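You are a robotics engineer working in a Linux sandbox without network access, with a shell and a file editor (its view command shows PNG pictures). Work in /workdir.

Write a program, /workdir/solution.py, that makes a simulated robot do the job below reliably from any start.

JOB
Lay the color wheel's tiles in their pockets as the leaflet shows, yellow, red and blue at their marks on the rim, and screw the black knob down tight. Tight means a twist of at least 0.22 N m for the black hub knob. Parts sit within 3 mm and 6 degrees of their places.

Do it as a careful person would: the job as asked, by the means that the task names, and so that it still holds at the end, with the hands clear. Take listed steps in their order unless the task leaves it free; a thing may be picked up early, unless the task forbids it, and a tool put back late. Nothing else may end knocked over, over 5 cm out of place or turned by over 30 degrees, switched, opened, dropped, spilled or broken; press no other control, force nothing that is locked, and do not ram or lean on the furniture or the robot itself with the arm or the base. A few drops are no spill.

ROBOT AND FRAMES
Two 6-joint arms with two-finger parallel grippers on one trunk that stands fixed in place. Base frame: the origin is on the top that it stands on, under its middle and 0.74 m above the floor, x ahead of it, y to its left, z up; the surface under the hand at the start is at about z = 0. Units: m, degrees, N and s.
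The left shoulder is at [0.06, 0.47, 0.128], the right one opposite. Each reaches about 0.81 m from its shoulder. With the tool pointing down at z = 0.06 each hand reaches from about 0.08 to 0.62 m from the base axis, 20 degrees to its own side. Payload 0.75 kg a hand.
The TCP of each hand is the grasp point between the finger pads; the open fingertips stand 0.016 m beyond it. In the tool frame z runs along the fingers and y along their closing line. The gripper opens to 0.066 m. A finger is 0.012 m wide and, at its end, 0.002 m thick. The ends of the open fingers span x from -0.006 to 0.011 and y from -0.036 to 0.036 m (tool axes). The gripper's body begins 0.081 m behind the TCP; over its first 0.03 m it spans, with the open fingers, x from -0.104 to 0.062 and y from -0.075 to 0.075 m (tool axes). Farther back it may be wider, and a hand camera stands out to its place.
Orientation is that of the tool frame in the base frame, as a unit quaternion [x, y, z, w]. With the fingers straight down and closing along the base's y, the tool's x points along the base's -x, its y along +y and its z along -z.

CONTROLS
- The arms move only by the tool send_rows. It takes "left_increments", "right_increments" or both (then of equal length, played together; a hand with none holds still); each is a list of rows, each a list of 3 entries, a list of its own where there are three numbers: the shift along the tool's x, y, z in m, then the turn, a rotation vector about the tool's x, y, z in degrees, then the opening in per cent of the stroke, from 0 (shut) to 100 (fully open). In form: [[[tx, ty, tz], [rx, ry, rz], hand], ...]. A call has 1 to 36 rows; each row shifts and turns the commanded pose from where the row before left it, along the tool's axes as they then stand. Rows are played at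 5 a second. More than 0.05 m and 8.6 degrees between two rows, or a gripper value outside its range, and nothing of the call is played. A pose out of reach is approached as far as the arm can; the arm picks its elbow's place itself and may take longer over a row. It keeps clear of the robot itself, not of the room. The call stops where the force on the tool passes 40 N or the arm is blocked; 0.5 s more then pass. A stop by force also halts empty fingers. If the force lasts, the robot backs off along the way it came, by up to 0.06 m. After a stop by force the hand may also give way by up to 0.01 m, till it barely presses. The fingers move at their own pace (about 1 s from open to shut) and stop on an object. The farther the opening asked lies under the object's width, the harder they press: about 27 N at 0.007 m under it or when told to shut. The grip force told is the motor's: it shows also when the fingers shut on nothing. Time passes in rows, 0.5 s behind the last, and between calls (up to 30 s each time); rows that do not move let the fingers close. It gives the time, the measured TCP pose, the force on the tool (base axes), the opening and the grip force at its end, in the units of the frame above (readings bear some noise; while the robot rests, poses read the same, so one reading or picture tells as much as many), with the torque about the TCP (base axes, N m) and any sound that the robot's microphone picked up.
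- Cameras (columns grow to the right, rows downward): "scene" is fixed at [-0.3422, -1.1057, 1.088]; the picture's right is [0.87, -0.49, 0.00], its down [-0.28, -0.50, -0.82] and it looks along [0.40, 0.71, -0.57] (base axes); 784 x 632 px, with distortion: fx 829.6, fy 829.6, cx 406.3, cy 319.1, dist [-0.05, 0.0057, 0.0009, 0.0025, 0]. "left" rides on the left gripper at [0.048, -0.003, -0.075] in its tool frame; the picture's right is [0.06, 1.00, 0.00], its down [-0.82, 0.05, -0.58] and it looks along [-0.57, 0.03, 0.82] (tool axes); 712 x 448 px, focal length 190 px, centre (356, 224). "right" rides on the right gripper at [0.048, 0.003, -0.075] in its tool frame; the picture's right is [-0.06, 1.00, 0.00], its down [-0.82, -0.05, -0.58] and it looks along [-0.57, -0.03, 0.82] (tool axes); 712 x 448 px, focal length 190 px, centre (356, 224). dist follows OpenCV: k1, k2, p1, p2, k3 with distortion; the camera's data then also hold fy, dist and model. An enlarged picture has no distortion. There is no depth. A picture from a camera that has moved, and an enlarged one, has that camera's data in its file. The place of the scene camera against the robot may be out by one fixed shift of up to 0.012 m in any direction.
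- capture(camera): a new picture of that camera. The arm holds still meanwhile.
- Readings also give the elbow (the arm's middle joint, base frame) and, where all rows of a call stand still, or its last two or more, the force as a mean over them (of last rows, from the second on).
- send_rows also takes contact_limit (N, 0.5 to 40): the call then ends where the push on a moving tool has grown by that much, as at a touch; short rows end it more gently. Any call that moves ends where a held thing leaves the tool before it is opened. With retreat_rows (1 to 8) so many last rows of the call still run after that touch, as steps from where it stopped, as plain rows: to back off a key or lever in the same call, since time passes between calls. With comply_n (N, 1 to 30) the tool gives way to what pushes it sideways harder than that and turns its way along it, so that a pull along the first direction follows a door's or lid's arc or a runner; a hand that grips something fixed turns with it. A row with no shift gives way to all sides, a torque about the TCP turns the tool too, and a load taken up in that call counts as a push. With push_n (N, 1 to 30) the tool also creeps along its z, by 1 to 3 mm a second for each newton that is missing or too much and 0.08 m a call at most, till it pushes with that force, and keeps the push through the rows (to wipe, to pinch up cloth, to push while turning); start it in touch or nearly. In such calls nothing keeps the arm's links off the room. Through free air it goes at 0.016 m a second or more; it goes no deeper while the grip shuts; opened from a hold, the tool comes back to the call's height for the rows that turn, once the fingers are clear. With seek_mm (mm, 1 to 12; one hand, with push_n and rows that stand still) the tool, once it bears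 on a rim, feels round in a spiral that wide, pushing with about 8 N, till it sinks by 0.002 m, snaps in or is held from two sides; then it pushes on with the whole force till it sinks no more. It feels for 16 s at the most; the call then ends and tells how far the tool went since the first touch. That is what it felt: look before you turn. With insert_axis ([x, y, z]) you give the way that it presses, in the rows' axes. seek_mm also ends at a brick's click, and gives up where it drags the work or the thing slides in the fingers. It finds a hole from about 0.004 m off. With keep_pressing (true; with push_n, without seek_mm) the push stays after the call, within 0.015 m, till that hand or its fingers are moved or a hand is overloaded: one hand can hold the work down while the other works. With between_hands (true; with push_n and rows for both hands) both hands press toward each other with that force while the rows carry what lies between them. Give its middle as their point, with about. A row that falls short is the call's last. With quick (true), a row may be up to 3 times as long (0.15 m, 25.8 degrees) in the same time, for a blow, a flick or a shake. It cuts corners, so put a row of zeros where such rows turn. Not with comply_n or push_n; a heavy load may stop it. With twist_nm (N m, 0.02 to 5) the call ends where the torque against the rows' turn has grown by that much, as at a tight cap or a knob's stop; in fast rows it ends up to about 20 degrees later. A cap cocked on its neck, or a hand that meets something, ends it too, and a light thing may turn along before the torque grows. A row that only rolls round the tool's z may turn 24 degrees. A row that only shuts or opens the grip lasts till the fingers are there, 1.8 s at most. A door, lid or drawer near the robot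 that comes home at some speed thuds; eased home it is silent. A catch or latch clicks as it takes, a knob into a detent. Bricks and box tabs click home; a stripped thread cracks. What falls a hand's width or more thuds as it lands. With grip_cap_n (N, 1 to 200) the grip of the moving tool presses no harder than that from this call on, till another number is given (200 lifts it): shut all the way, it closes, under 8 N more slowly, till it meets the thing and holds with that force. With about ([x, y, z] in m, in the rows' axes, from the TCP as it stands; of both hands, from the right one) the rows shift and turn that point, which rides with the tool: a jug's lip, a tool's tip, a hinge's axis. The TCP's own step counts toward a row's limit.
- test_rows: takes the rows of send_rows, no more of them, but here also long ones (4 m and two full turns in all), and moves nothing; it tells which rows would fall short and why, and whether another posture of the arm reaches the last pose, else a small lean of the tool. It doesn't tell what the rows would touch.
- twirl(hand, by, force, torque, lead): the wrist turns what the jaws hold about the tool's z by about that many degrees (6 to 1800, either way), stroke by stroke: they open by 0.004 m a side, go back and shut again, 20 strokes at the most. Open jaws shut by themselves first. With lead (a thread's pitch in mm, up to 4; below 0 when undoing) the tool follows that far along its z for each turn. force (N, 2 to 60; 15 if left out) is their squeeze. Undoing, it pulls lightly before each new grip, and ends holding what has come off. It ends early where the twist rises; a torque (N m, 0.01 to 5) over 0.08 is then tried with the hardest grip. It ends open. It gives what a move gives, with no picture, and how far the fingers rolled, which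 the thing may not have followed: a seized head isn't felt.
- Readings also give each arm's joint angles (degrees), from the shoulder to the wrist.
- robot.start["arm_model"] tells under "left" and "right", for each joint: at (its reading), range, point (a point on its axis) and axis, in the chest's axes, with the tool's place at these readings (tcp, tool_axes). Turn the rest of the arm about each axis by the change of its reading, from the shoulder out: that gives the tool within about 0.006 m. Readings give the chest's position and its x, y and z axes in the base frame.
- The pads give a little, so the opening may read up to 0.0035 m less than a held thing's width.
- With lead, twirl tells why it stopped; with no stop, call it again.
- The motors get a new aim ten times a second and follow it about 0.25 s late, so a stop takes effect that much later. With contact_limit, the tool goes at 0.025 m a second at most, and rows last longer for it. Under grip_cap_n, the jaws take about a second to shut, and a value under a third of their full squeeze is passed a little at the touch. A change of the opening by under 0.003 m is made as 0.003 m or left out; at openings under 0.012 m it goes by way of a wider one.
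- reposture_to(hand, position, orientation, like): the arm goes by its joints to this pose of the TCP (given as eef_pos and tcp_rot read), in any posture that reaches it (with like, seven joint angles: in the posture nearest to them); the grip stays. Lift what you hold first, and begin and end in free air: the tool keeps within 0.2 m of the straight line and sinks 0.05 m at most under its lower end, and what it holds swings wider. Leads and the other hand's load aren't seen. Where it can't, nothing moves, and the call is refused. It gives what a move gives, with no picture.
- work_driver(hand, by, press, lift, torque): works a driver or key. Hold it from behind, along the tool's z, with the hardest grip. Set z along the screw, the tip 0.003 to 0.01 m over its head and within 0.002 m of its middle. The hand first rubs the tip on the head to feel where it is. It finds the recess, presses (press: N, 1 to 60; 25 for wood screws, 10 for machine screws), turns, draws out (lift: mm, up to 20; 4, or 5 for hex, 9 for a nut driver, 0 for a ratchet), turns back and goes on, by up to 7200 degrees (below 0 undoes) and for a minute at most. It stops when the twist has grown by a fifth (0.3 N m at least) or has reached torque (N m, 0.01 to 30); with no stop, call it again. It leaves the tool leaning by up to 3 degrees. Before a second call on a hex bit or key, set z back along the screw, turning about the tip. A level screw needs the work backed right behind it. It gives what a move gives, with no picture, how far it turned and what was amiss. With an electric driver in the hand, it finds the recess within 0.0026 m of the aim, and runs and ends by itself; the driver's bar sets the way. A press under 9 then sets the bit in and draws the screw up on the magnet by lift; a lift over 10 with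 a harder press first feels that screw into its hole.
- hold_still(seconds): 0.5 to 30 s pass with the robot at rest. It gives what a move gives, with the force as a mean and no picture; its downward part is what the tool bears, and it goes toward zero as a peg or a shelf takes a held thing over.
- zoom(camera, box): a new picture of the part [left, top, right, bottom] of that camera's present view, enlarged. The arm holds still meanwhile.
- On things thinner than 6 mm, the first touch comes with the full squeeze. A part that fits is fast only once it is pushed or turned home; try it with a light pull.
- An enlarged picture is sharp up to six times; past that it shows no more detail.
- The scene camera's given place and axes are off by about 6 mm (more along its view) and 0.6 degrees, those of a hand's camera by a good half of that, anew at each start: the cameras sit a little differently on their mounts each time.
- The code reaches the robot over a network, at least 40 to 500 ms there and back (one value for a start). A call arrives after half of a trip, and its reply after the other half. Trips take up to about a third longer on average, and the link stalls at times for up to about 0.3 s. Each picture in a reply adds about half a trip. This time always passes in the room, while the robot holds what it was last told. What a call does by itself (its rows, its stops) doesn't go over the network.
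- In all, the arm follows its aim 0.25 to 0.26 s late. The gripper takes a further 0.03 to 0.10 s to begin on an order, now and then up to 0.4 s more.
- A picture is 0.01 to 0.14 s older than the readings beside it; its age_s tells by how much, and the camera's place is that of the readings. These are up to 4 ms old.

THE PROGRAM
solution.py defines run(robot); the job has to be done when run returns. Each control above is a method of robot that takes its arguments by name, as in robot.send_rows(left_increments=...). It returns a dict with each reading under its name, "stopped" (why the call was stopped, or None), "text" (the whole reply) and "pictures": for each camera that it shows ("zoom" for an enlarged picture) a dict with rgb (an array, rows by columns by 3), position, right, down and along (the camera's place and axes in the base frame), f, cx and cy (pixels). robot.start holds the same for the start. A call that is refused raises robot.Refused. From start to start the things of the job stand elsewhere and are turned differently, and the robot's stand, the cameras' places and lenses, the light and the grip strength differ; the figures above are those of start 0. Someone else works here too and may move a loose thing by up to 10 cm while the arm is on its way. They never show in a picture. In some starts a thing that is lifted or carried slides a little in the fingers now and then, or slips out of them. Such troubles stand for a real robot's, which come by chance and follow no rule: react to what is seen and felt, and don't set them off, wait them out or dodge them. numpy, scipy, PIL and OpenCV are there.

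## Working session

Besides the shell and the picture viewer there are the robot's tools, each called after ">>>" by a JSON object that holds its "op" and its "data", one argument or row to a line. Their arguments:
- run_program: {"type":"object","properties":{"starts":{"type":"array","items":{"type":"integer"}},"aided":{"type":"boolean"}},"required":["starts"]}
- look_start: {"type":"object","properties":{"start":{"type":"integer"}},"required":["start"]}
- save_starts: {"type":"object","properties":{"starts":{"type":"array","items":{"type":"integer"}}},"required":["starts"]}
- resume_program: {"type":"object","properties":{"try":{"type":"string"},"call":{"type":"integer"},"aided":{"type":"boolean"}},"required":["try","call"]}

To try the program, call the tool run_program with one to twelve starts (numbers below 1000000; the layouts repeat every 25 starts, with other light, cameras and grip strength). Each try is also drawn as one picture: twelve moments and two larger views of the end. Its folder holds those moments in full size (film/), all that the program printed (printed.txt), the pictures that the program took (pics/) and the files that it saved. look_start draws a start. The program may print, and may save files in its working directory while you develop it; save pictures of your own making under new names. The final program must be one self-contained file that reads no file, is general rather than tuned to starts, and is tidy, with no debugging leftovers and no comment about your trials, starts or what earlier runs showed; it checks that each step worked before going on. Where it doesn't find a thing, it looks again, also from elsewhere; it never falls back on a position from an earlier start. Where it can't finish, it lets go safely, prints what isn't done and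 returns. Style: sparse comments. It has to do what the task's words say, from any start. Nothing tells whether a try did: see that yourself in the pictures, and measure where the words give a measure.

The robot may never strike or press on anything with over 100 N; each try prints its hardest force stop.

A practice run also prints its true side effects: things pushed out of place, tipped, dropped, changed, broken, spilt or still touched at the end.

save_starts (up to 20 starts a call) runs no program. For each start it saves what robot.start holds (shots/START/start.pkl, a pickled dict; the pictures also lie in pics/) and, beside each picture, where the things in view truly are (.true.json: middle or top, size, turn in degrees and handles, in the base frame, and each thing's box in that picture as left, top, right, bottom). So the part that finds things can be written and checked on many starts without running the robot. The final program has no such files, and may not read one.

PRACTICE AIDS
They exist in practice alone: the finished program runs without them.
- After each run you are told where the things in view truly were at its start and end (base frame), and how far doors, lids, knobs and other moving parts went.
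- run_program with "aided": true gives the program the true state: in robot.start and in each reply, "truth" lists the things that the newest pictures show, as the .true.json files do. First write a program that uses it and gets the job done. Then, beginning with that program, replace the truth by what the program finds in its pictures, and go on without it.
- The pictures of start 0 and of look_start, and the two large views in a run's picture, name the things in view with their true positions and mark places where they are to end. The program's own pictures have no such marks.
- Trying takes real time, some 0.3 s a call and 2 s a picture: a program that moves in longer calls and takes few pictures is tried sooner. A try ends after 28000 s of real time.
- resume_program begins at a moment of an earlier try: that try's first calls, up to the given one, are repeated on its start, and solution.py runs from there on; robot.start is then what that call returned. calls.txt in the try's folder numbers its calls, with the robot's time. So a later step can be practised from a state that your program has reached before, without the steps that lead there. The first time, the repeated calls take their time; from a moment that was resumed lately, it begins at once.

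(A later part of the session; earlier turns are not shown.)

View /tmp/end_hand.png

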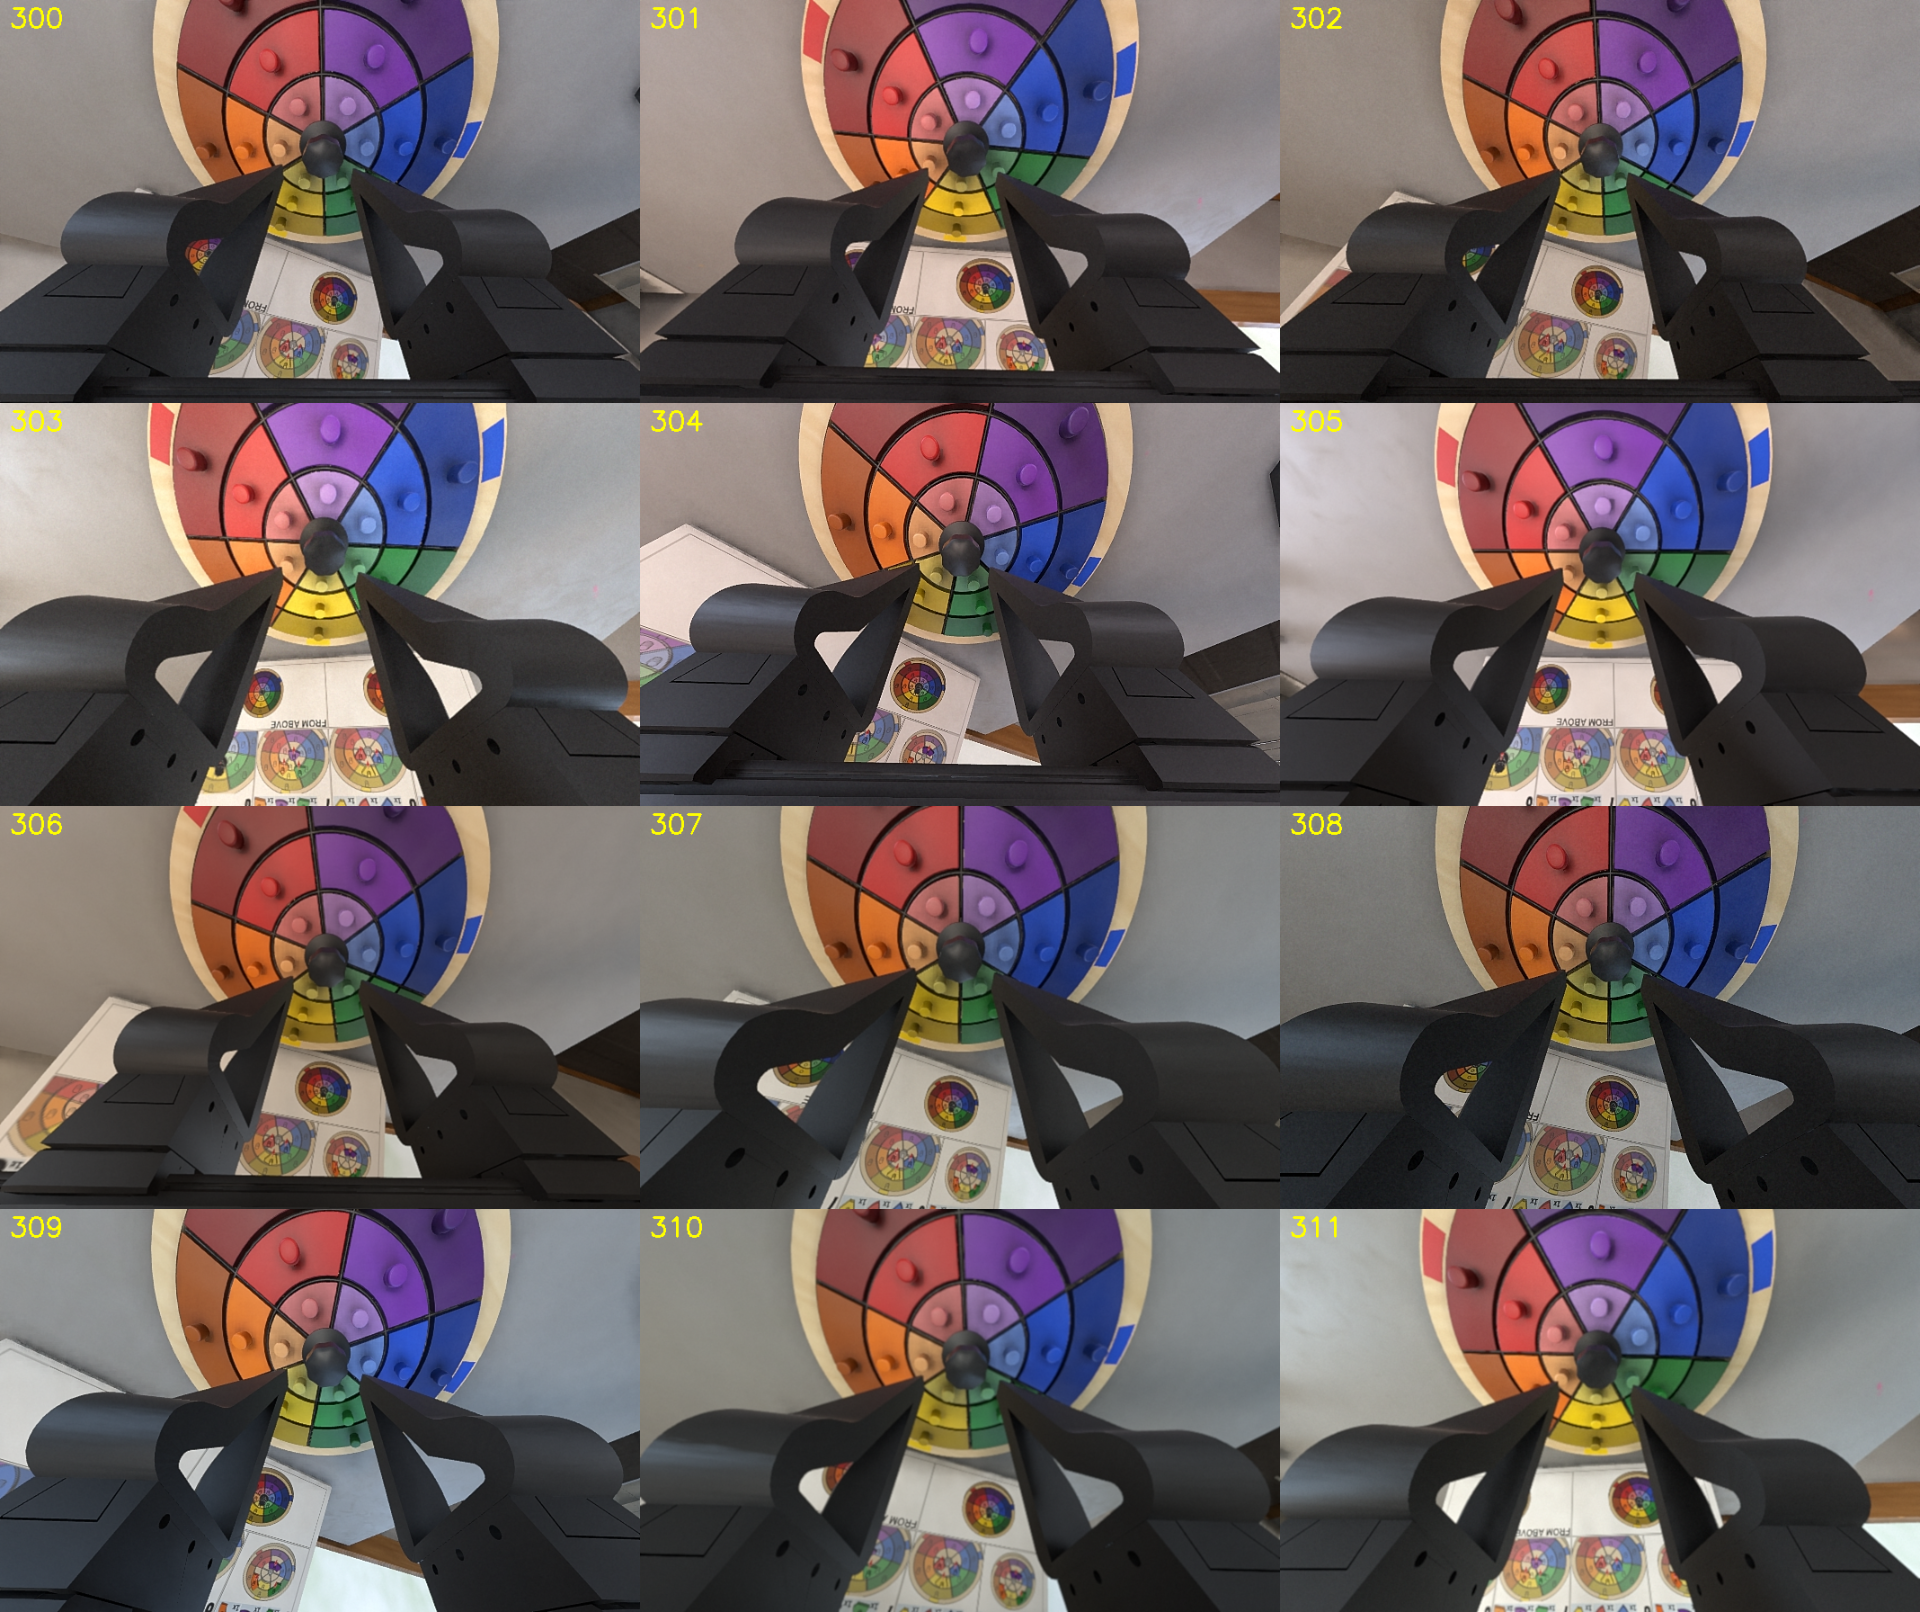

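View /tmp/end_scene.png

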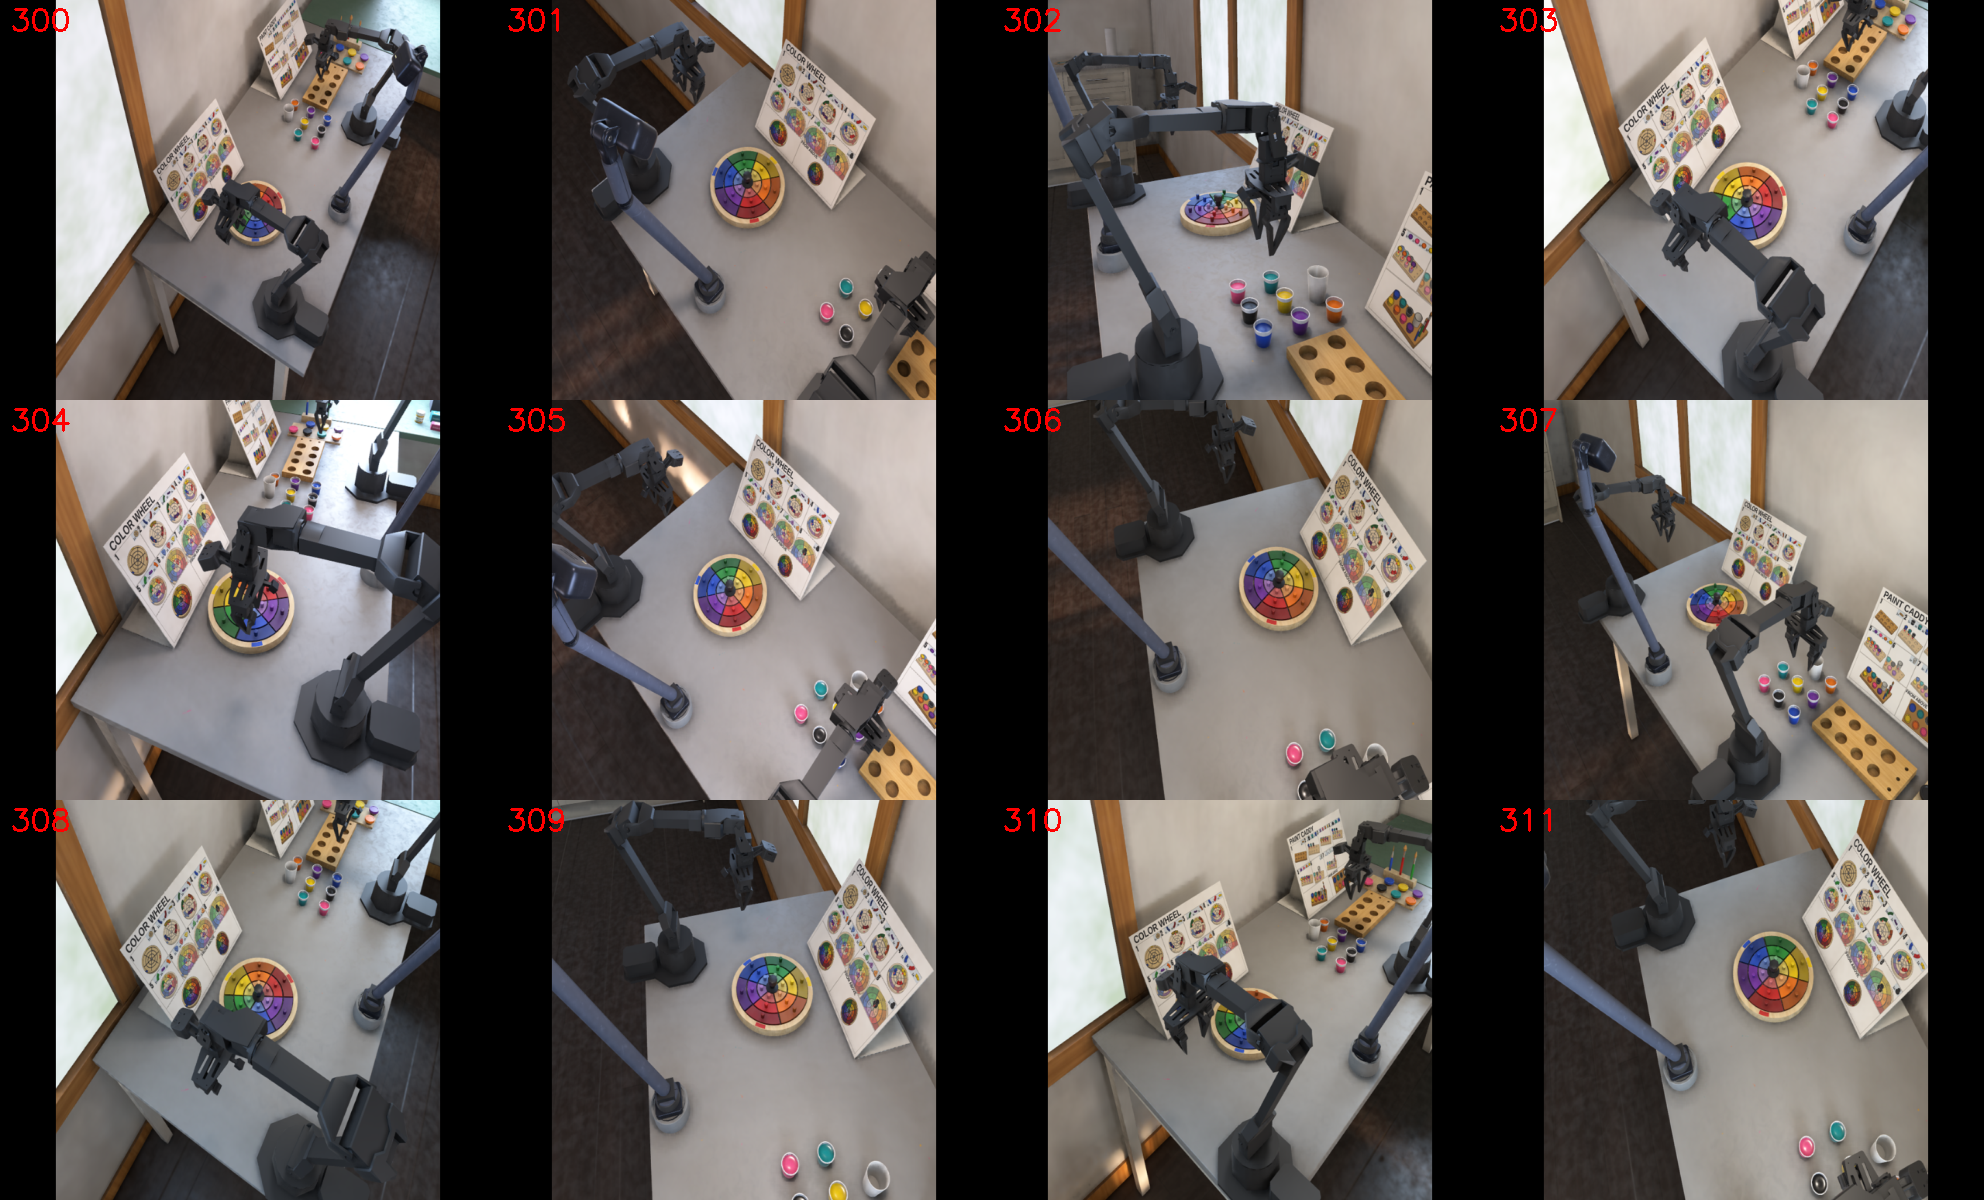

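>>> {"op": "run_program", "data": {
  "starts": [312,313,314,315,316,317,318,319,320,321,322,323]
}}

```text
start 312: the program ran to its end; ended at 1046 s after 658 calls; force stops 0; side effects: none; picture: runs/031_start312/film.png
truly, at the start (base frame, m): round wheel board middle [0.382, 0.144, 0.023], turned -90.0 degrees; light yellow tile middle [0.279, 0.489, 0.012], turned -140.0 degrees; light orange tile middle [0.133, 0.035, 0.012], turned -71.0 degrees; light red tile middle [0.146, -0.197, 0.012], turned -91.0 degrees; light purple tile middle [0.174, 0.198, 0.012], turned -114.0 degrees; light blue tile middle [0.262, -0.065, 0.012], turned -101.0 degrees; light green tile middle [0.123, 0.342, 0.012], turned -12.0 degrees; bright yellow tile middle [0.407, 0.339, 0.012], turned -86.0 degrees; bright orange tile middle [0.504, -0.075, 0.012], turned -96.0 degrees; bright red tile middle [0.345, 0.348, 0.012], turned -99.0 degrees; bright purple tile middle [0.324, -0.056, 0.012], turned -85.0 degrees; bright blue tile middle [0.579, 0.352, 0.012], turned -93.0 degrees; bright green tile middle [0.422, -0.047, 0.012], turned 34.0 degrees; dark yellow tile middle [0.426, -0.165, 0.012], turned -94.0 degrees; dark orange tile middle [0.358, 0.476, 0.012], turned 90.0 degrees; dark red tile middle [0.517, 0.44, 0.012], turned 0.0 degrees
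truly, at the end (base frame, m): round wheel board middle [0.377, 0.148, 0.023], turned -92.0 degrees; light yellow tile middle [0.409, 0.147, 0.032], turned -92.0 degrees; light orange tile middle [0.391, 0.12, 0.032], turned -152.0 degrees; light red tile middle [0.359, 0.121, 0.032], turned 148.0 degrees; light purple tile middle [0.344, 0.15, 0.032], turned 87.0 degrees; light blue tile middle [0.362, 0.177, 0.032], turned 28.0 degrees; light green tile middle [0.394, 0.176, 0.032], turned -33.0 degrees; bright yellow tile middle [0.443, 0.146, 0.032], turned -92.0 degrees; bright orange tile middle [0.407, 0.091, 0.032], turned -152.0 degrees; bright red tile middle [0.342, 0.092, 0.032], turned 148.0 degrees; bright purple tile middle [0.311, 0.151, 0.032], turned 88.0 degrees; bright blue tile middle [0.346, 0.207, 0.032], turned 28.0 degrees; bright green tile middle [0.411, 0.204, 0.032], turned -32.0 degrees; dark yellow tile middle [0.475, 0.144, 0.032], turned -92.0 degrees; dark orange tile middle [0.422, 0.061, 0.032], turned -152.0 degrees; dark red tile middle [0.324, 0.065, 0.032], turned 147.0 degrees
Trying again: the light purple tile did not go down.
Done.

start 313: the program ran to its end; ended at 997 s after 570 calls; force stops 0; side effects: none; picture: runs/031_start313/film.png
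truly, at the start (base frame, m): round wheel board middle [0.36, 0.156, 0.023], turned -90.0 degrees; light yellow tile middle [0.224, 0.487, 0.012], turned 73.0 degrees; light orange tile middle [0.226, -0.043, 0.012], turned -118.0 degrees; light red tile middle [0.174, -0.239, 0.012], turned -107.0 degrees; light purple tile middle [0.186, 0.276, 0.012], turned -98.0 degrees; light blue tile middle [0.245, -0.129, 0.012], turned -13.0 degrees; light green tile middle [0.221, 0.354, 0.012], turned -111.0 degrees; bright yellow tile middle [0.42, 0.376, 0.012], turned -101.0 degrees; bright orange tile middle [0.502, -0.086, 0.012], turned -79.0 degrees; bright red tile middle [0.331, 0.368, 0.012], turned -80.0 degrees; bright purple tile middle [0.33, -0.045, 0.012], turned -104.0 degrees; bright blue tile middle [0.505, 0.351, 0.012], turned -85.0 degrees; bright green tile middle [0.423, -0.046, 0.012], turned -85.0 degrees; dark yellow tile middle [0.428, -0.193, 0.012], turned -79.0 degrees; dark orange tile middle [0.333, 0.486, 0.012], turned -96.0 degrees; dark red tile middle [0.618, 0.457, 0.012], turned 113.0 degrees
truly, at the end (base frame, m): round wheel board middle [0.357, 0.159, 0.023], turned -89.0 degrees; light yellow tile middle [0.389, 0.16, 0.032], turned -88.0 degrees; light orange tile middle [0.373, 0.132, 0.032], turned -149.0 degrees; light red tile middle [0.341, 0.131, 0.032], turned 151.0 degrees; light purple tile middle [0.324, 0.159, 0.032], turned 91.0 degrees; light blue tile middle [0.34, 0.186, 0.032], turned 31.0 degrees; light green tile middle [0.372, 0.188, 0.032], turned -29.0 degrees; bright yellow tile middle [0.423, 0.161, 0.032], turned -88.0 degrees; bright orange tile middle [0.391, 0.103, 0.032], turned -149.0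 degrees; bright red tile middle [0.325, 0.102, 0.032], turned 151.0 degrees; bright purple tile middle [0.291, 0.158, 0.032], turned 91.0 degrees; bright blue tile middle [0.323, 0.215, 0.032], turned 31.0 degrees; bright green tile middle [0.389, 0.217, 0.032], turned -29.0 degrees; dark yellow tile middle [0.455, 0.161, 0.032], turned -89.0 degrees; dark orange tile middle [0.408, 0.075, 0.032], turned -149.0 degrees; dark red tile middle [0.309, 0.073, 0.032], turned 151.0 degrees
Done.

start 314: the program ran to its end; ended at 918 s after 481 calls; force stops 0; side effects: none; picture: runs/031_start314/film.png
truly, at the start (base frame, m): round wheel board middle [0.371, 0.338, 0.023], turned -90.0 degrees; light yellow tile middle [0.158, 0.617, 0.012], turned -140.0 degrees; light orange tile middle [0.148, 0.195, 0.012], turned -90.0 degrees; light red tile middle [0.182, -0.01, 0.012], turned -130.0 degrees; light purple tile middle [0.193, 0.419, 0.012], turned -100.0 degrees; light blue tile middle [0.225, 0.121, 0.012], turned -95.0 degrees; light green tile middle [0.24, 0.544, 0.012], turned -117.0 degrees; bright yellow tile middle [0.419, 0.542, 0.012], turned 76.0 degrees; bright orange tile middle [0.503, 0.126, 0.012], turned 72.0 degrees; bright red tile middle [0.331, 0.553, 0.012], turned -94.0 degrees; bright purple tile middle [0.327, 0.114, 0.012], turned 103.0 degrees; bright blue tile middle [0.489, 0.539, 0.012], turned -86.0 degrees; bright green tile middle [0.42, 0.137, 0.012], turned -95.0 degrees; dark yellow tile middle [0.466, -0.02, 0.012], turned -79.0 degrees; dark orange tile middle [0.331, 0.72, 0.012], turned 102.0 degrees; dark red tile middle [0.587, 0.612, 0.012], turned -120.0 degrees
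truly, at the end (base frame, m): round wheel board middle [0.367, 0.342, 0.023], turned -93.0 degrees; light yellow tile middle [0.399, 0.34, 0.032], turned -92.0 degrees; light orange tile middle [0.381, 0.314, 0.032], turned -153.0 degrees; light red tile middle [0.349, 0.315, 0.032], turned 147.0 degrees; light purple tile middle [0.334, 0.343, 0.032], turned 87.0 degrees; light blue tile middle [0.351, 0.371, 0.032], turned 28.0 degrees; light green tile middle [0.384, 0.369, 0.032], turned -32.0 degrees; bright yellow tile middle [0.432, 0.338, 0.032], turned -93.0 degrees; bright orange tile middle [0.397, 0.284, 0.032], turned -153.0 degrees; bright red tile middle [0.331, 0.286, 0.032], turned 147.0 degrees; bright purple tile middle [0.3, 0.345, 0.032], turned 87.0 degrees; bright blue tile middle [0.336, 0.4, 0.032], turned 27.0 degrees; bright green tile middle [0.402, 0.397, 0.032], turned -32.0 degrees; dark yellow tile middle [0.465, 0.337, 0.032], turned -93.0 degrees; dark orange tile middle [0.412, 0.254, 0.032], turned -153.0 degrees; dark red tile middle [0.313, 0.259, 0.032], turned 147.0 degrees
Done.

start 315: the program ran to its end; ended at 1113 s after 556 calls; force stops 0; side effects: none; picture: runs/031_start315/film.png
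truly, at the start (base frame, m): round wheel board middle [0.392, 0.193, 0.023], turned -93.0 degrees; light yellow tile middle [0.194, 0.562, 0.012], turned 3.0 degrees; light orange tile middle [0.194, 0.077, 0.012], turned -116.0 degrees; light red tile middle [0.187, -0.125, 0.012], turned -104.0 degrees; light purple tile middle [0.207, 0.38, 0.012], turned 6.0 degrees; light blue tile middle [0.256, -0.063, 0.012], turned 147.0 degrees; light green tile middle [0.281, 0.393, 0.012], turned -123.0 degrees; bright yellow tile middle [0.404, 0.401, 0.012], turned -96.0 degrees; bright orange tile middle [0.525, -0.075, 0.012], turned -167.0 degrees; bright red tile middle [0.342, 0.402, 0.012], turned -90.0 degrees; bright purple tile middle [0.328, -0.012, 0.012], turned -88.0 degrees; bright blue tile middle [0.481, 0.398, 0.012], turned -102.0 degrees; bright green tile middle [0.393, -0.012, 0.012], turned -82.0 degrees; dark yellow tile middle [0.429, -0.135, 0.012], turned -98.0 degrees; dark orange tile middle [0.344, 0.52, 0.012], turned -90.0 degrees; dark red tile middle [0.628, 0.519, 0.012], turned -46.0 degrees
truly, at the end (base frame, m): round wheel board middle [0.387, 0.196, 0.023], turned -94.0 degrees; light yellow tile middle [0.419, 0.194, 0.032], turned -94.0 degrees; light orange tile middle [0.401, 0.168, 0.032], turned -154.0 degrees; light red tile middle [0.368, 0.17, 0.032], turned 145.0 degrees; light purple tile middle [0.355, 0.199, 0.032], turned 86.0 degrees; light blue tile middle [0.373, 0.225, 0.032], turned 26.0 degrees; light green tile middle [0.405, 0.223, 0.032], turned -34.0 degrees; bright yellow tile middle [0.453, 0.191, 0.032], turned -95.0 degrees; bright orange tile middle [0.415, 0.137, 0.032], turned -154.0 degrees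; bright red tile middle [0.35, 0.142, 0.032], turned 146.0 degrees; bright purple tile middle [0.321, 0.201, 0.032], turned 86.0 degrees; bright blue tile middle [0.358, 0.256, 0.032], turned 26.0 degrees; bright green tile middle [0.424, 0.251, 0.032], turned -34.0 degrees; dark yellow tile middle [0.485, 0.189, 0.032], turned -94.0 degrees; dark orange tile middle [0.43, 0.108, 0.032], turned -154.0 degrees; dark red tile middle [0.332, 0.115, 0.032], turned 146.0 degrees
Trying again: the dark purple tile is not where it was.
Done.

start 316: the program ran to its end; ended at 1196 s after 578 calls; force stops 0; side effects: none; picture: runs/031_start316/film.png
truly, at the start (base frame, m): round wheel board middle [0.382, 0.252, 0.023], turned -91.0 degrees; light yellow tile middle [0.157, 0.581, 0.012], turned -149.0 degrees; light orange tile middle [0.258, 0.071, 0.012], turned -96.0 degrees; light red tile middle [0.199, -0.057, 0.012], turned -66.0 degrees; light purple tile middle [0.281, 0.44, 0.012], turned -95.0 degrees; light blue tile middle [0.183, 0.021, 0.012], turned -97.0 degrees; light green tile middle [0.203, 0.496, 0.012], turned 118.0 degrees; bright yellow tile middle [0.426, 0.488, 0.012], turned -84.0 degrees; bright orange tile middle [0.502, 0.056, 0.012], turned -90.0 degrees; bright red tile middle [0.364, 0.448, 0.012], turned -92.0 degrees; bright purple tile middle [0.338, 0.049, 0.012], turned 51.0 degrees; bright blue tile middle [0.496, 0.452, 0.012], turned -90.0 degrees; bright green tile middle [0.418, 0.037, 0.012], turned -85.0 degrees; dark yellow tile middle [0.423, -0.091, 0.012], turned -89.0 degrees; dark orange tile middle [0.337, 0.569, 0.012], turned -80.0 degrees; dark red tile middle [0.619, 0.561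, 0.012], turned 4.0 degrees
truly, at the end (base frame, m): round wheel board middle [0.377, 0.254, 0.023], turned -92.0 degrees; light yellow tile middle [0.41, 0.253, 0.032], turned -92.0 degrees; light orange tile middle [0.392, 0.226, 0.032], turned -152.0 degrees; light red tile middle [0.36, 0.227, 0.032], turned 148.0 degrees; light purple tile middle [0.345, 0.255, 0.032], turned 88.0 degrees; light blue tile middle [0.363, 0.283, 0.032], turned 28.0 degrees; light green tile middle [0.394, 0.282, 0.032], turned -32.0 degrees; bright yellow tile middle [0.443, 0.252, 0.032], turned -92.0 degrees; bright orange tile middle [0.408, 0.195, 0.032], turned -152.0 degrees; bright red tile middle [0.342, 0.198, 0.032], turned 148.0 degrees; bright purple tile middle [0.311, 0.257, 0.032], turned 87.0 degrees; bright blue tile middle [0.347, 0.313, 0.032], turned 28.0 degrees; bright green tile middle [0.412, 0.31, 0.032], turned -32.0 degrees; dark yellow tile middle [0.475, 0.25, 0.032], turned -92.0 degrees; dark orange tile middle [0.423, 0.167, 0.032], turned -152.0 degrees; dark red tile middle [0.325, 0.171, 0.032], turned 147.0 degrees
Trying again: the right arm did not get there (stopped in row 6 (right hand): the held thing left the tool; the commanded pose is now the measured one).
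Trying again: the right arm did not get there (stopped in row 35 (right hand): the held thing left the tool; the commanded pose is now the measured one).
Done.

start 317: the program ran to its end; ended at 1073 s after 577 calls; force stops 0; side effects: none; picture: runs/031_start317/film.png
truly, at the start (base frame, m): round wheel board middle [0.38, 0.145, 0.023], turned -90.0 degrees; light yellow tile middle [0.272, 0.471, 0.012], turned -172.0 degrees; light orange tile middle [0.181, 0.019, 0.012], turned -64.0 degrees; light red tile middle [0.253, -0.199, 0.012], turned 15.0 degrees; light purple tile middle [0.193, 0.322, 0.012], turned -112.0 degrees; light blue tile middle [0.279, -0.116, 0.012], turned 28.0 degrees; light green tile middle [0.202, 0.416, 0.012], turned -171.0 degrees; bright yellow tile middle [0.42, 0.347, 0.012], turned -89.0 degrees; bright orange tile middle [0.519, -0.057, 0.012], turned -87.0 degrees; bright red tile middle [0.338, 0.346, 0.012], turned -81.0 degrees; bright purple tile middle [0.356, -0.061, 0.012], turned -98.0 degrees; bright blue tile middle [0.499, 0.347, 0.012], turned -89.0 degrees; bright green tile middle [0.431, -0.057, 0.012], turned -97.0 degrees; dark yellow tile middle [0.507, -0.181, 0.012], turned -106.0 degrees; dark orange tile middle [0.351, 0.481, 0.012], turned -96.0 degrees; dark red tile middle [0.636, 0.504, 0.012], turned 20.0 degrees
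truly, at the end (base frame, m): round wheel board middle [0.374, 0.151, 0.023], turned -90.0 degrees; light yellow tile middle [0.406, 0.151, 0.032], turned -90.0 degrees; light orange tile middle [0.39, 0.124, 0.032], turned -150.0 degrees; light red tile middle [0.358, 0.124, 0.032], turned 150.0 degrees; light purple tile middle [0.342, 0.151, 0.032], turned 90.0 degrees; light blue tile middle [0.358, 0.179, 0.032], turned 30.0 degrees; light green tile middle [0.391, 0.179, 0.032], turned -30.0 degrees; bright yellow tile middle [0.44, 0.151, 0.032], turned -90.0 degrees; bright orange tile middle [0.407, 0.094, 0.032], turned -150.0 degrees; bright red tile middle [0.341, 0.094, 0.032], turned 150.0 degrees; bright purple tile middle [0.308, 0.152, 0.032], turned 89.0 degrees; bright blue tile middle [0.341, 0.208, 0.032], turned 30.0 degrees; bright green tile middle [0.408, 0.208, 0.032], turned -30.0 degrees; dark yellow tile middle [0.472, 0.151, 0.032], turned -90.0 degrees; dark orange tile middle [0.423, 0.066, 0.032], turned -150.0 degrees; dark red tile middle [0.325, 0.066, 0.032], turned 150.0 degrees
Done.

start 318: the program ran to its end; ended at 1009 s after 561 calls; force stops 0; side effects: none; picture: runs/031_start318/film.png
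truly, at the start (base frame, m): round wheel board middle [0.33, 0.195, 0.023], turned -90.0 degrees; light yellow tile middle [0.117, 0.579, 0.012], turned -59.0 degrees; light orange tile middle [0.062, 0.077, 0.012], turned 22.0 degrees; light red tile middle [0.156, -0.143, 0.012], turned -130.0 degrees; light purple tile middle [0.206, 0.4, 0.012], turned -100.0 degrees; light blue tile middle [0.11, -0.051, 0.012], turned -122.0 degrees; light green tile middle [0.224, 0.481, 0.012], turned -61.0 degrees; bright yellow tile middle [0.384, 0.411, 0.012], turned -85.0 degrees; bright orange tile middle [0.455, -0.027, 0.012], turned -97.0 degrees; bright red tile middle [0.288, 0.378, 0.012], turned -163.0 degrees; bright purple tile middle [0.266, -0.005, 0.012], turned -75.0 degrees; bright blue tile middle [0.455, 0.398, 0.012], turned -108.0 degrees; bright green tile middle [0.367, -0.01, 0.012], turned -89.0 degrees; dark yellow tile middle [0.38, -0.129, 0.012], turned -78.0 degrees; dark orange tile middle [0.301, 0.493, 0.012], turned -86.0 degrees; dark red tile middle [0.483, 0.56, 0.012], turned -126.0 degrees
truly, at the end (base frame, m): round wheel board middle [0.329, 0.196, 0.023], turned -90.0 degrees; light yellow tile middle [0.36, 0.195, 0.032], turned -90.0 degrees; light orange tile middle [0.345, 0.168, 0.032], turned -150.0 degrees; light red tile middle [0.312, 0.168, 0.032], turned 149.0 degrees; light purple tile middle [0.296, 0.196, 0.032], turned 90.0 degrees; light blue tile middle [0.313, 0.223, 0.032], turned 30.0 degrees; light green tile middle [0.346, 0.223, 0.032], turned -30.0 degrees; bright yellow tile middle [0.395, 0.196, 0.032], turned -90.0 degrees; bright orange tile middle [0.361, 0.138, 0.032], turned -150.0 degrees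; bright red tile middle [0.296, 0.138, 0.032], turned 150.0 degrees; bright purple tile middle [0.263, 0.196, 0.032], turned 90.0 degrees; bright blue tile middle [0.297, 0.253, 0.032], turned 29.0 degrees; bright green tile middle [0.363, 0.252, 0.032], turned -31.0 degrees; dark yellow tile middle [0.427, 0.195, 0.032], turned -90.0 degrees; dark orange tile middle [0.378, 0.11, 0.032], turned -150.0 degrees; dark red tile middle [0.279, 0.111, 0.032], turned 150.0 degrees
Trying again: the dark yellow tile is not where it was.
Done.

start 319: the program ran to its end; ended at 935 s after 571 calls; force stops 0; side effects: none; picture: runs/031_start319/film.png
truly, at the start (base frame, m): round wheel board middle [0.383, 0.151, 0.023], turned -89.0 degrees; light yellow tile middle [0.274, 0.522, 0.012], turned 49.0 degrees; light orange tile middle [0.262, -0.047, 0.012], turned -75.0 degrees; light red tile middle [0.246, -0.196, 0.012], turned -80.0 degrees; light purple tile middle [0.17, 0.25, 0.012], turned 168.0 degrees; light blue tile middle [0.17, -0.041, 0.012], turned -145.0 degrees; light green tile middle [0.248, 0.35, 0.012], turned 51.0 degrees; bright yellow tile middle [0.435, 0.35, 0.012], turned -105.0 degrees; bright orange tile middle [0.476, -0.076, 0.012], turned -90.0 degrees; bright red tile middle [0.312, 0.346, 0.012], turned -92.0 degrees; bright purple tile middle [0.358, -0.046, 0.012], turned -92.0 degrees; bright blue tile middle [0.541, 0.429, 0.012], turned 173.0 degrees; bright green tile middle [0.412, -0.051, 0.012], turned -89.0 degrees; dark yellow tile middle [0.436, -0.196, 0.012], turned -94.0 degrees; dark orange tile middle [0.347, 0.486, 0.012], turned -93.0 degrees; dark red tile middle [0.586, 0.528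, 0.012], turned -164.0 degrees
truly, at the end (base frame, m): round wheel board middle [0.38, 0.153, 0.023], turned -90.0 degrees; light yellow tile middle [0.412, 0.153, 0.032], turned -90.0 degrees; light orange tile middle [0.396, 0.125, 0.032], turned -150.0 degrees; light red tile middle [0.364, 0.125, 0.032], turned 150.0 degrees; light purple tile middle [0.348, 0.153, 0.032], turned 90.0 degrees; light blue tile middle [0.364, 0.181, 0.032], turned 30.0 degrees; light green tile middle [0.396, 0.181, 0.032], turned -29.0 degrees; bright yellow tile middle [0.446, 0.153, 0.032], turned -90.0 degrees; bright orange tile middle [0.413, 0.096, 0.032], turned -150.0 degrees; bright red tile middle [0.348, 0.095, 0.032], turned 150.0 degrees; bright purple tile middle [0.314, 0.153, 0.032], turned 90.0 degrees; bright blue tile middle [0.347, 0.209, 0.032], turned 30.0 degrees; bright green tile middle [0.412, 0.21, 0.032], turned -30.0 degrees; dark yellow tile middle [0.478, 0.153, 0.032], turned -90.0 degrees; dark orange tile middle [0.43, 0.068, 0.032], turned -150.0 degrees; dark red tile middle [0.332, 0.067, 0.032], turned 150.0 degrees
Done.

start 320: the program ran to its end; ended at 867 s after 541 calls; force stops 0; side effects: none; picture: runs/031_start320/film.png
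truly, at the start (base frame, m): round wheel board middle [0.397, 0.256, 0.023], turned -91.0 degrees; light yellow tile middle [0.181, 0.587, 0.012], turned -101.0 degrees; light orange tile middle [0.186, 0.056, 0.012], turned -127.0 degrees; light red tile middle [0.371, -0.088, 0.012], turned -106.0 degrees; light purple tile middle [0.183, 0.414, 0.012], turned -82.0 degrees; light blue tile middle [0.202, -0.032, 0.012], turned 52.0 degrees; light green tile middle [0.287, 0.439, 0.012], turned -80.0 degrees; bright yellow tile middle [0.419, 0.452, 0.012], turned -90.0 degrees; bright orange tile middle [0.493, 0.011, 0.012], turned -76.0 degrees; bright red tile middle [0.342, 0.452, 0.012], turned -90.0 degrees; bright purple tile middle [0.334, 0.056, 0.012], turned -76.0 degrees; bright blue tile middle [0.494, 0.438, 0.012], turned -175.0 degrees; bright green tile middle [0.405, 0.013, 0.012], turned -97.0 degrees; dark yellow tile middle [0.439, -0.117, 0.012], turned -90.0 degrees; dark orange tile middle [0.343, 0.572, 0.012], turned -85.0 degrees; dark red tile middle [0.589, 0.578, 0.012], turned 83.0 degrees
truly, at the end (base frame, m): round wheel board middle [0.391, 0.261, 0.023], turned -94.0 degrees; light yellow tile middle [0.423, 0.259, 0.032], turned -94.0 degrees; light orange tile middle [0.405, 0.232, 0.032], turned -154.0 degrees; light red tile middle [0.373, 0.234, 0.032], turned 146.0 degrees; light purple tile middle [0.358, 0.263, 0.032], turned 87.0 degrees; light blue tile middle [0.377, 0.29, 0.032], turned 26.0 degrees; light green tile middle [0.408, 0.289, 0.032], turned -33.0 degrees; bright yellow tile middle [0.457, 0.257, 0.032], turned -94.0 degrees; bright orange tile middle [0.42, 0.202, 0.032], turned -154.0 degrees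; bright red tile middle [0.354, 0.206, 0.032], turned 147.0 degrees; bright purple tile middle [0.325, 0.265, 0.032], turned 87.0 degrees; bright blue tile middle [0.361, 0.32, 0.032], turned 27.0 degrees; bright green tile middle [0.427, 0.317, 0.032], turned -34.0 degrees; dark yellow tile middle [0.489, 0.255, 0.032], turned -93.0 degrees; dark orange tile middle [0.434, 0.173, 0.032], turned -154.0 degrees; dark red tile middle [0.336, 0.179, 0.032], turned 146.0 degrees
Done.

start 321: the program ran to its end; ended at 1185 s after 577 calls; force stops 0; side effects: none; picture: runs/031_start321/film.png
truly, at the start (base frame, m): round wheel board middle [0.389, 0.135, 0.023], turned -90.0 degrees; light yellow tile middle [0.243, 0.481, 0.012], turned -118.0 degrees; light orange tile middle [0.208, -0.011, 0.012], turned -94.0 degrees; light red tile middle [0.258, -0.209, 0.012], turned -103.0 degrees; light purple tile middle [0.203, 0.281, 0.012], turned -67.0 degrees; light blue tile middle [0.177, -0.129, 0.012], turned -77.0 degrees; light green tile middle [0.163, 0.376, 0.012], turned -40.0 degrees; bright yellow tile middle [0.446, 0.344, 0.012], turned -86.0 degrees; bright orange tile middle [0.51, -0.084, 0.012], turned -91.0 degrees; bright red tile middle [0.35, 0.344, 0.012], turned -89.0 degrees; bright purple tile middle [0.335, -0.065, 0.012], turned -92.0 degrees; bright blue tile middle [0.513, 0.34, 0.012], turned -96.0 degrees; bright green tile middle [0.421, -0.066, 0.012], turned -89.0 degrees; dark yellow tile middle [0.431, -0.19, 0.012], turned -75.0 degrees; dark orange tile middle [0.357, 0.473, 0.012], turned -91.0 degrees; dark red tile middle [0.528, 0.464, 0.012], turned 88.0 degrees
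truly, at the end (base frame, m): round wheel board middle [0.38, 0.144, 0.023], turned -94.0 degrees; light yellow tile middle [0.412, 0.141, 0.032], turned -95.0 degrees; light orange tile middle [0.394, 0.114, 0.032], turned -154.0 degrees; light red tile middle [0.361, 0.117, 0.032], turned 146.0 degrees; light purple tile middle [0.347, 0.146, 0.032], turned 86.0 degrees; light blue tile middle [0.366, 0.173, 0.032], turned 26.0 degrees; light green tile middle [0.398, 0.171, 0.032], turned -34.0 degrees; bright yellow tile middle [0.445, 0.138, 0.032], turned -94.0 degrees; bright orange tile middle [0.408, 0.085, 0.032], turned -154.0 degrees; bright red tile middle [0.342, 0.09, 0.032], turned 146.0 degrees; bright purple tile middle [0.314, 0.148, 0.032], turned 86.0 degrees; bright blue tile middle [0.35, 0.203, 0.032], turned 26.0 degrees; bright green tile middle [0.417, 0.198, 0.032], turned -35.0 degrees; dark yellow tile middle [0.478, 0.136, 0.032], turned -94.0 degrees; dark orange tile middle [0.423, 0.055, 0.032], turned -154.0 degrees; dark red tile middle [0.325, 0.062, 0.032], turned 146.0 degrees
Done.

start 322: the program ran to its end; ended at 1110 s after 537 calls; force stops 0; side effects: none; picture: runs/031_start322/film.png
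truly, at the start (base frame, m): round wheel board middle [0.391, 0.243, 0.023], turned -90.0 degrees; light yellow tile middle [0.208, 0.597, 0.012], turned -79.0 degrees; light orange tile middle [0.239, 0.054, 0.012], turned -10.0 degrees; light red tile middle [0.18, -0.124, 0.012], turned -97.0 degrees; light purple tile middle [0.138, 0.338, 0.012], turned -72.0 degrees; light blue tile middle [0.208, -0.036, 0.012], turned 52.0 degrees; light green tile middle [0.233, 0.492, 0.012], turned -40.0 degrees; bright yellow tile middle [0.41, 0.453, 0.012], turned -80.0 degrees; bright orange tile middle [0.498, 0.045, 0.012], turned -102.0 degrees; bright red tile middle [0.325, 0.46, 0.012], turned -78.0 degrees; bright purple tile middle [0.332, 0.046, 0.012], turned -87.0 degrees; bright blue tile middle [0.5, 0.454, 0.012], turned -102.0 degrees; bright green tile middle [0.433, 0.045, 0.012], turned -87.0 degrees; dark yellow tile middle [0.411, -0.086, 0.012], turned -98.0 degrees; dark orange tile middle [0.329, 0.584, 0.012], turned 80.0 degrees; dark red tile middle [0.609, 0.499, 0.012], turned 12.0 degrees
truly, at the end (base frame, m): round wheel board middle [0.388, 0.245, 0.023], turned -91.0 degrees; light yellow tile middle [0.42, 0.244, 0.032], turned -92.0 degrees; light orange tile middle [0.403, 0.216, 0.032], turned -151.0 degrees; light red tile middle [0.371, 0.218, 0.032], turned 148.0 degrees; light purple tile middle [0.355, 0.246, 0.032], turned 88.0 degrees; light blue tile middle [0.372, 0.273, 0.032], turned 29.0 degrees; light green tile middle [0.404, 0.273, 0.032], turned -31.0 degrees; bright yellow tile middle [0.453, 0.243, 0.032], turned -91.0 degrees; bright orange tile middle [0.419, 0.187, 0.032], turned -151.0 degrees;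 bright red tile middle [0.353, 0.189, 0.032], turned 149.0 degrees; bright purple tile middle [0.322, 0.246, 0.032], turned 89.0 degrees; bright blue tile middle [0.356, 0.303, 0.032], turned 29.0 degrees; bright green tile middle [0.422, 0.301, 0.032], turned -31.0 degrees; dark yellow tile middle [0.486, 0.242, 0.032], turned -91.0 degrees; dark orange tile middle [0.435, 0.159, 0.032], turned -152.0 degrees; dark red tile middle [0.336, 0.161, 0.032], turned 149.0 degrees
Trying again: the dark blue tile is not where it was.
Done.

start 323: the program ran to its end; ended at 1137 s after 547 calls; force stops 0; side effects: none; picture: runs/031_start323/film.png
truly, at the start (base frame, m): round wheel board middle [0.376, 0.139, 0.023], turned -88.0 degrees; light yellow tile middle [0.261, 0.5, 0.012], turned -72.0 degrees; light orange tile middle [0.189, -0.006, 0.012], turned -76.0 degrees; light red tile middle [0.148, -0.116, 0.012], turned -137.0 degrees; light purple tile middle [0.268, 0.323, 0.012], turned 166.0 degrees; light blue tile middle [0.234, -0.109, 0.012], turned -66.0 degrees; light green tile middle [0.123, 0.318, 0.012], turned -115.0 degrees; bright yellow tile middle [0.415, 0.361, 0.012], turned -117.0 degrees; bright orange tile middle [0.519, -0.076, 0.012], turned -88.0 degrees; bright red tile middle [0.33, 0.356, 0.012], turned -92.0 degrees; bright purple tile middle [0.317, -0.072, 0.012], turned -86.0 degrees; bright blue tile middle [0.517, 0.353, 0.012], turned -90.0 degrees; bright green tile middle [0.419, -0.062, 0.012], turned -90.0 degrees; dark yellow tile middle [0.41, -0.177, 0.012], turned -90.0 degrees; dark orange tile middle [0.35, 0.481, 0.012], turned -88.0 degrees; dark red tile middle [0.612, 0.476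, 0.012], turned 42.0 degrees
truly, at the end (base frame, m): round wheel board middle [0.374, 0.143, 0.023], turned -88.0 degrees; light yellow tile middle [0.406, 0.143, 0.032], turned -88.0 degrees; light orange tile middle [0.391, 0.115, 0.032], turned -148.0 degrees; light red tile middle [0.358, 0.114, 0.032], turned 152.0 degrees; light purple tile middle [0.341, 0.141, 0.032], turned 92.0 degrees; light blue tile middle [0.356, 0.17, 0.032], turned 32.0 degrees; light green tile middle [0.389, 0.172, 0.032], turned -28.0 degrees; bright yellow tile middle [0.439, 0.145, 0.032], turned -88.0 degrees; bright orange tile middle [0.408, 0.086, 0.032], turned -148.0 degrees; bright red tile middle [0.343, 0.085, 0.032], turned 151.0 degrees; bright purple tile middle [0.308, 0.141, 0.032], turned 91.0 degrees; bright blue tile middle [0.339, 0.199, 0.032], turned 31.0 degrees; bright green tile middle [0.405, 0.2, 0.032], turned -28.0 degrees; dark yellow tile middle [0.472, 0.145, 0.032], turned -88.0 degrees; dark orange tile middle [0.426, 0.059, 0.032], turned -148.0 degrees; dark red tile middle [0.326, 0.056, 0.032], turned 152.0 degrees
Done.
```

>>> {"op": "run_program", "data": {
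  "starts": [324]
}}

```text
start 324: the program ran to its end; ended at 1001 s after 579 calls; force stops 0; side effects: none; picture: runs/032_start324/film.png
truly, at the start (base frame, m): round wheel board middle [0.38, 0.145, 0.023], turned -90.0 degrees; light yellow tile middle [0.219, 0.5, 0.012], turned -100.0 degrees; light orange tile middle [0.238, -0.062, 0.012], turned 142.0 degrees; light red tile middle [0.191, -0.199, 0.012], turned -75.0 degrees; light purple tile middle [0.196, 0.336, 0.012], turned -96.0 degrees; light blue tile middle [0.158, -0.091, 0.012], turned -81.0 degrees; light green tile middle [0.266, 0.369, 0.012], turned -73.0 degrees; bright yellow tile middle [0.414, 0.347, 0.012], turned -89.0 degrees; bright orange tile middle [0.496, -0.062, 0.012], turned -90.0 degrees; bright red tile middle [0.358, 0.35, 0.012], turned -88.0 degrees; bright purple tile middle [0.362, -0.057, 0.012], turned -101.0 degrees; bright blue tile middle [0.496, 0.352, 0.012], turned -90.0 degrees; bright green tile middle [0.438, -0.052, 0.012], turned 98.0 degrees; dark yellow tile middle [0.456, -0.155, 0.012], turned -170.0 degrees; dark orange tile middle [0.334, 0.476, 0.012], turned -85.0 degrees; dark red tile middle [0.62, 0.379, 0.012], turned 155.0 degrees
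truly, at the end (base frame, m): round wheel board middle [0.377, 0.149, 0.023], turned -91.0 degrees; light yellow tile middle [0.409, 0.149, 0.032], turned -90.0 degrees; light orange tile middle [0.392, 0.12, 0.032], turned -151.0 degrees; light red tile middle [0.36, 0.121, 0.032], turned 149.0 degrees; light purple tile middle [0.344, 0.149, 0.032], turned 90.0 degrees; light blue tile middle [0.361, 0.177, 0.032], turned 29.0 degrees; light green tile middle [0.393, 0.176, 0.032], turned -30.0 degrees; bright yellow tile middle [0.442, 0.148, 0.032], turned -91.0 degrees; bright orange tile middle [0.409, 0.091, 0.032], turned -151.0 degrees; bright red tile middle [0.343, 0.092, 0.032], turned 149.0 degrees; bright purple tile middle [0.311, 0.15, 0.032], turned 89.0 degrees; bright blue tile middle [0.344, 0.206, 0.032], turned 30.0 degrees; bright green tile middle [0.411, 0.205, 0.032], turned -31.0 degrees; dark yellow tile middle [0.475, 0.147, 0.032], turned -91.0 degrees; dark orange tile middle [0.425, 0.063, 0.032], turned -151.0 degrees; dark red tile middle [0.326, 0.064, 0.032], turned 149.0 degrees
Trying again: the dark purple tile is not where it was.
Done.
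```

```bash
cd /workdir && python - <<'E'
import glob, cv2, numpy as np, os
ims=[];sc=[]
for s in range(312,325):
    d=glob.glob(f'runs/03[12]_start{s}')[0]
    p=sorted(glob.glob(d+'/pics/*.png'),key=lambda x:int(os.path.basename(x).split('_')[0]))
    im=cv2.imread(p[-1]); h,w=im.shape[:2]
    im=cv2.resize(im[:int(h*.8),int(w*.18):int(w*.82)],(456,358))
    cv2.putText(im,str(s),(10,30),0,1,(0,255,255),2)
    ims.append(im)
    f=cv2.imread(sorted(glob.glob(d+'/film/11_*.png'))[0]); f=cv2.resize(f,(456,368))
    cv2.putText(f,str(s),(10,30),0,1,(0,0,255),2)
    sc.append(f)
ims+= [0*ims[0]]*3; sc+=[0*sc[0]]*3
cv2.imwrite('/tmp/end_hand.png',np.vstack([np.hstack(ims[r*4:r*4+4]) for r in range(4)]))
cv2.imwrite('/tmp/end_scene.png',np.vstack([np.hstack(sc[r*4:r*4+4]) for r in range(4)]))
E
grep -n -v "send_rows$\|capture$" runs/031_start316/calls.txt | head -80
```

```text
1:1 0.9 s reposture_to
2:2 2.0 s reposture_to
73:73 226.8 s reposture_to
90:90 258.2 s reposture_to
108:108 290.5 s reposture_to
128:128 327.4 s reposture_to
143:143 356.6 s reposture_to
159:159 385.5 s reposture_to
190:190 426.6 s reposture_to
202:202 448.2 s reposture_to
207:207 460.8 s reposture_to
216:216 484.8 s reposture_to
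221:221 500.3 s reposture_to
238:238 533.4 s reposture_to
255:255 564.1 s reposture_to
278:278 597.9 s reposture_to
299:299 628.5 s reposture_to
320:320 660.0 s reposture_to
339:339 687.5 s reposture_to
357:357 719.9 s reposture_to
380:380 753.7 s reposture_to
395:395 780.5 s reposture_to
412:412 810.8 s reposture_to
436:436 853.4 s reposture_to
465:465 896.4 s reposture_to
482:482 929.3 s reposture_to
501:501 965.4 s reposture_to
```

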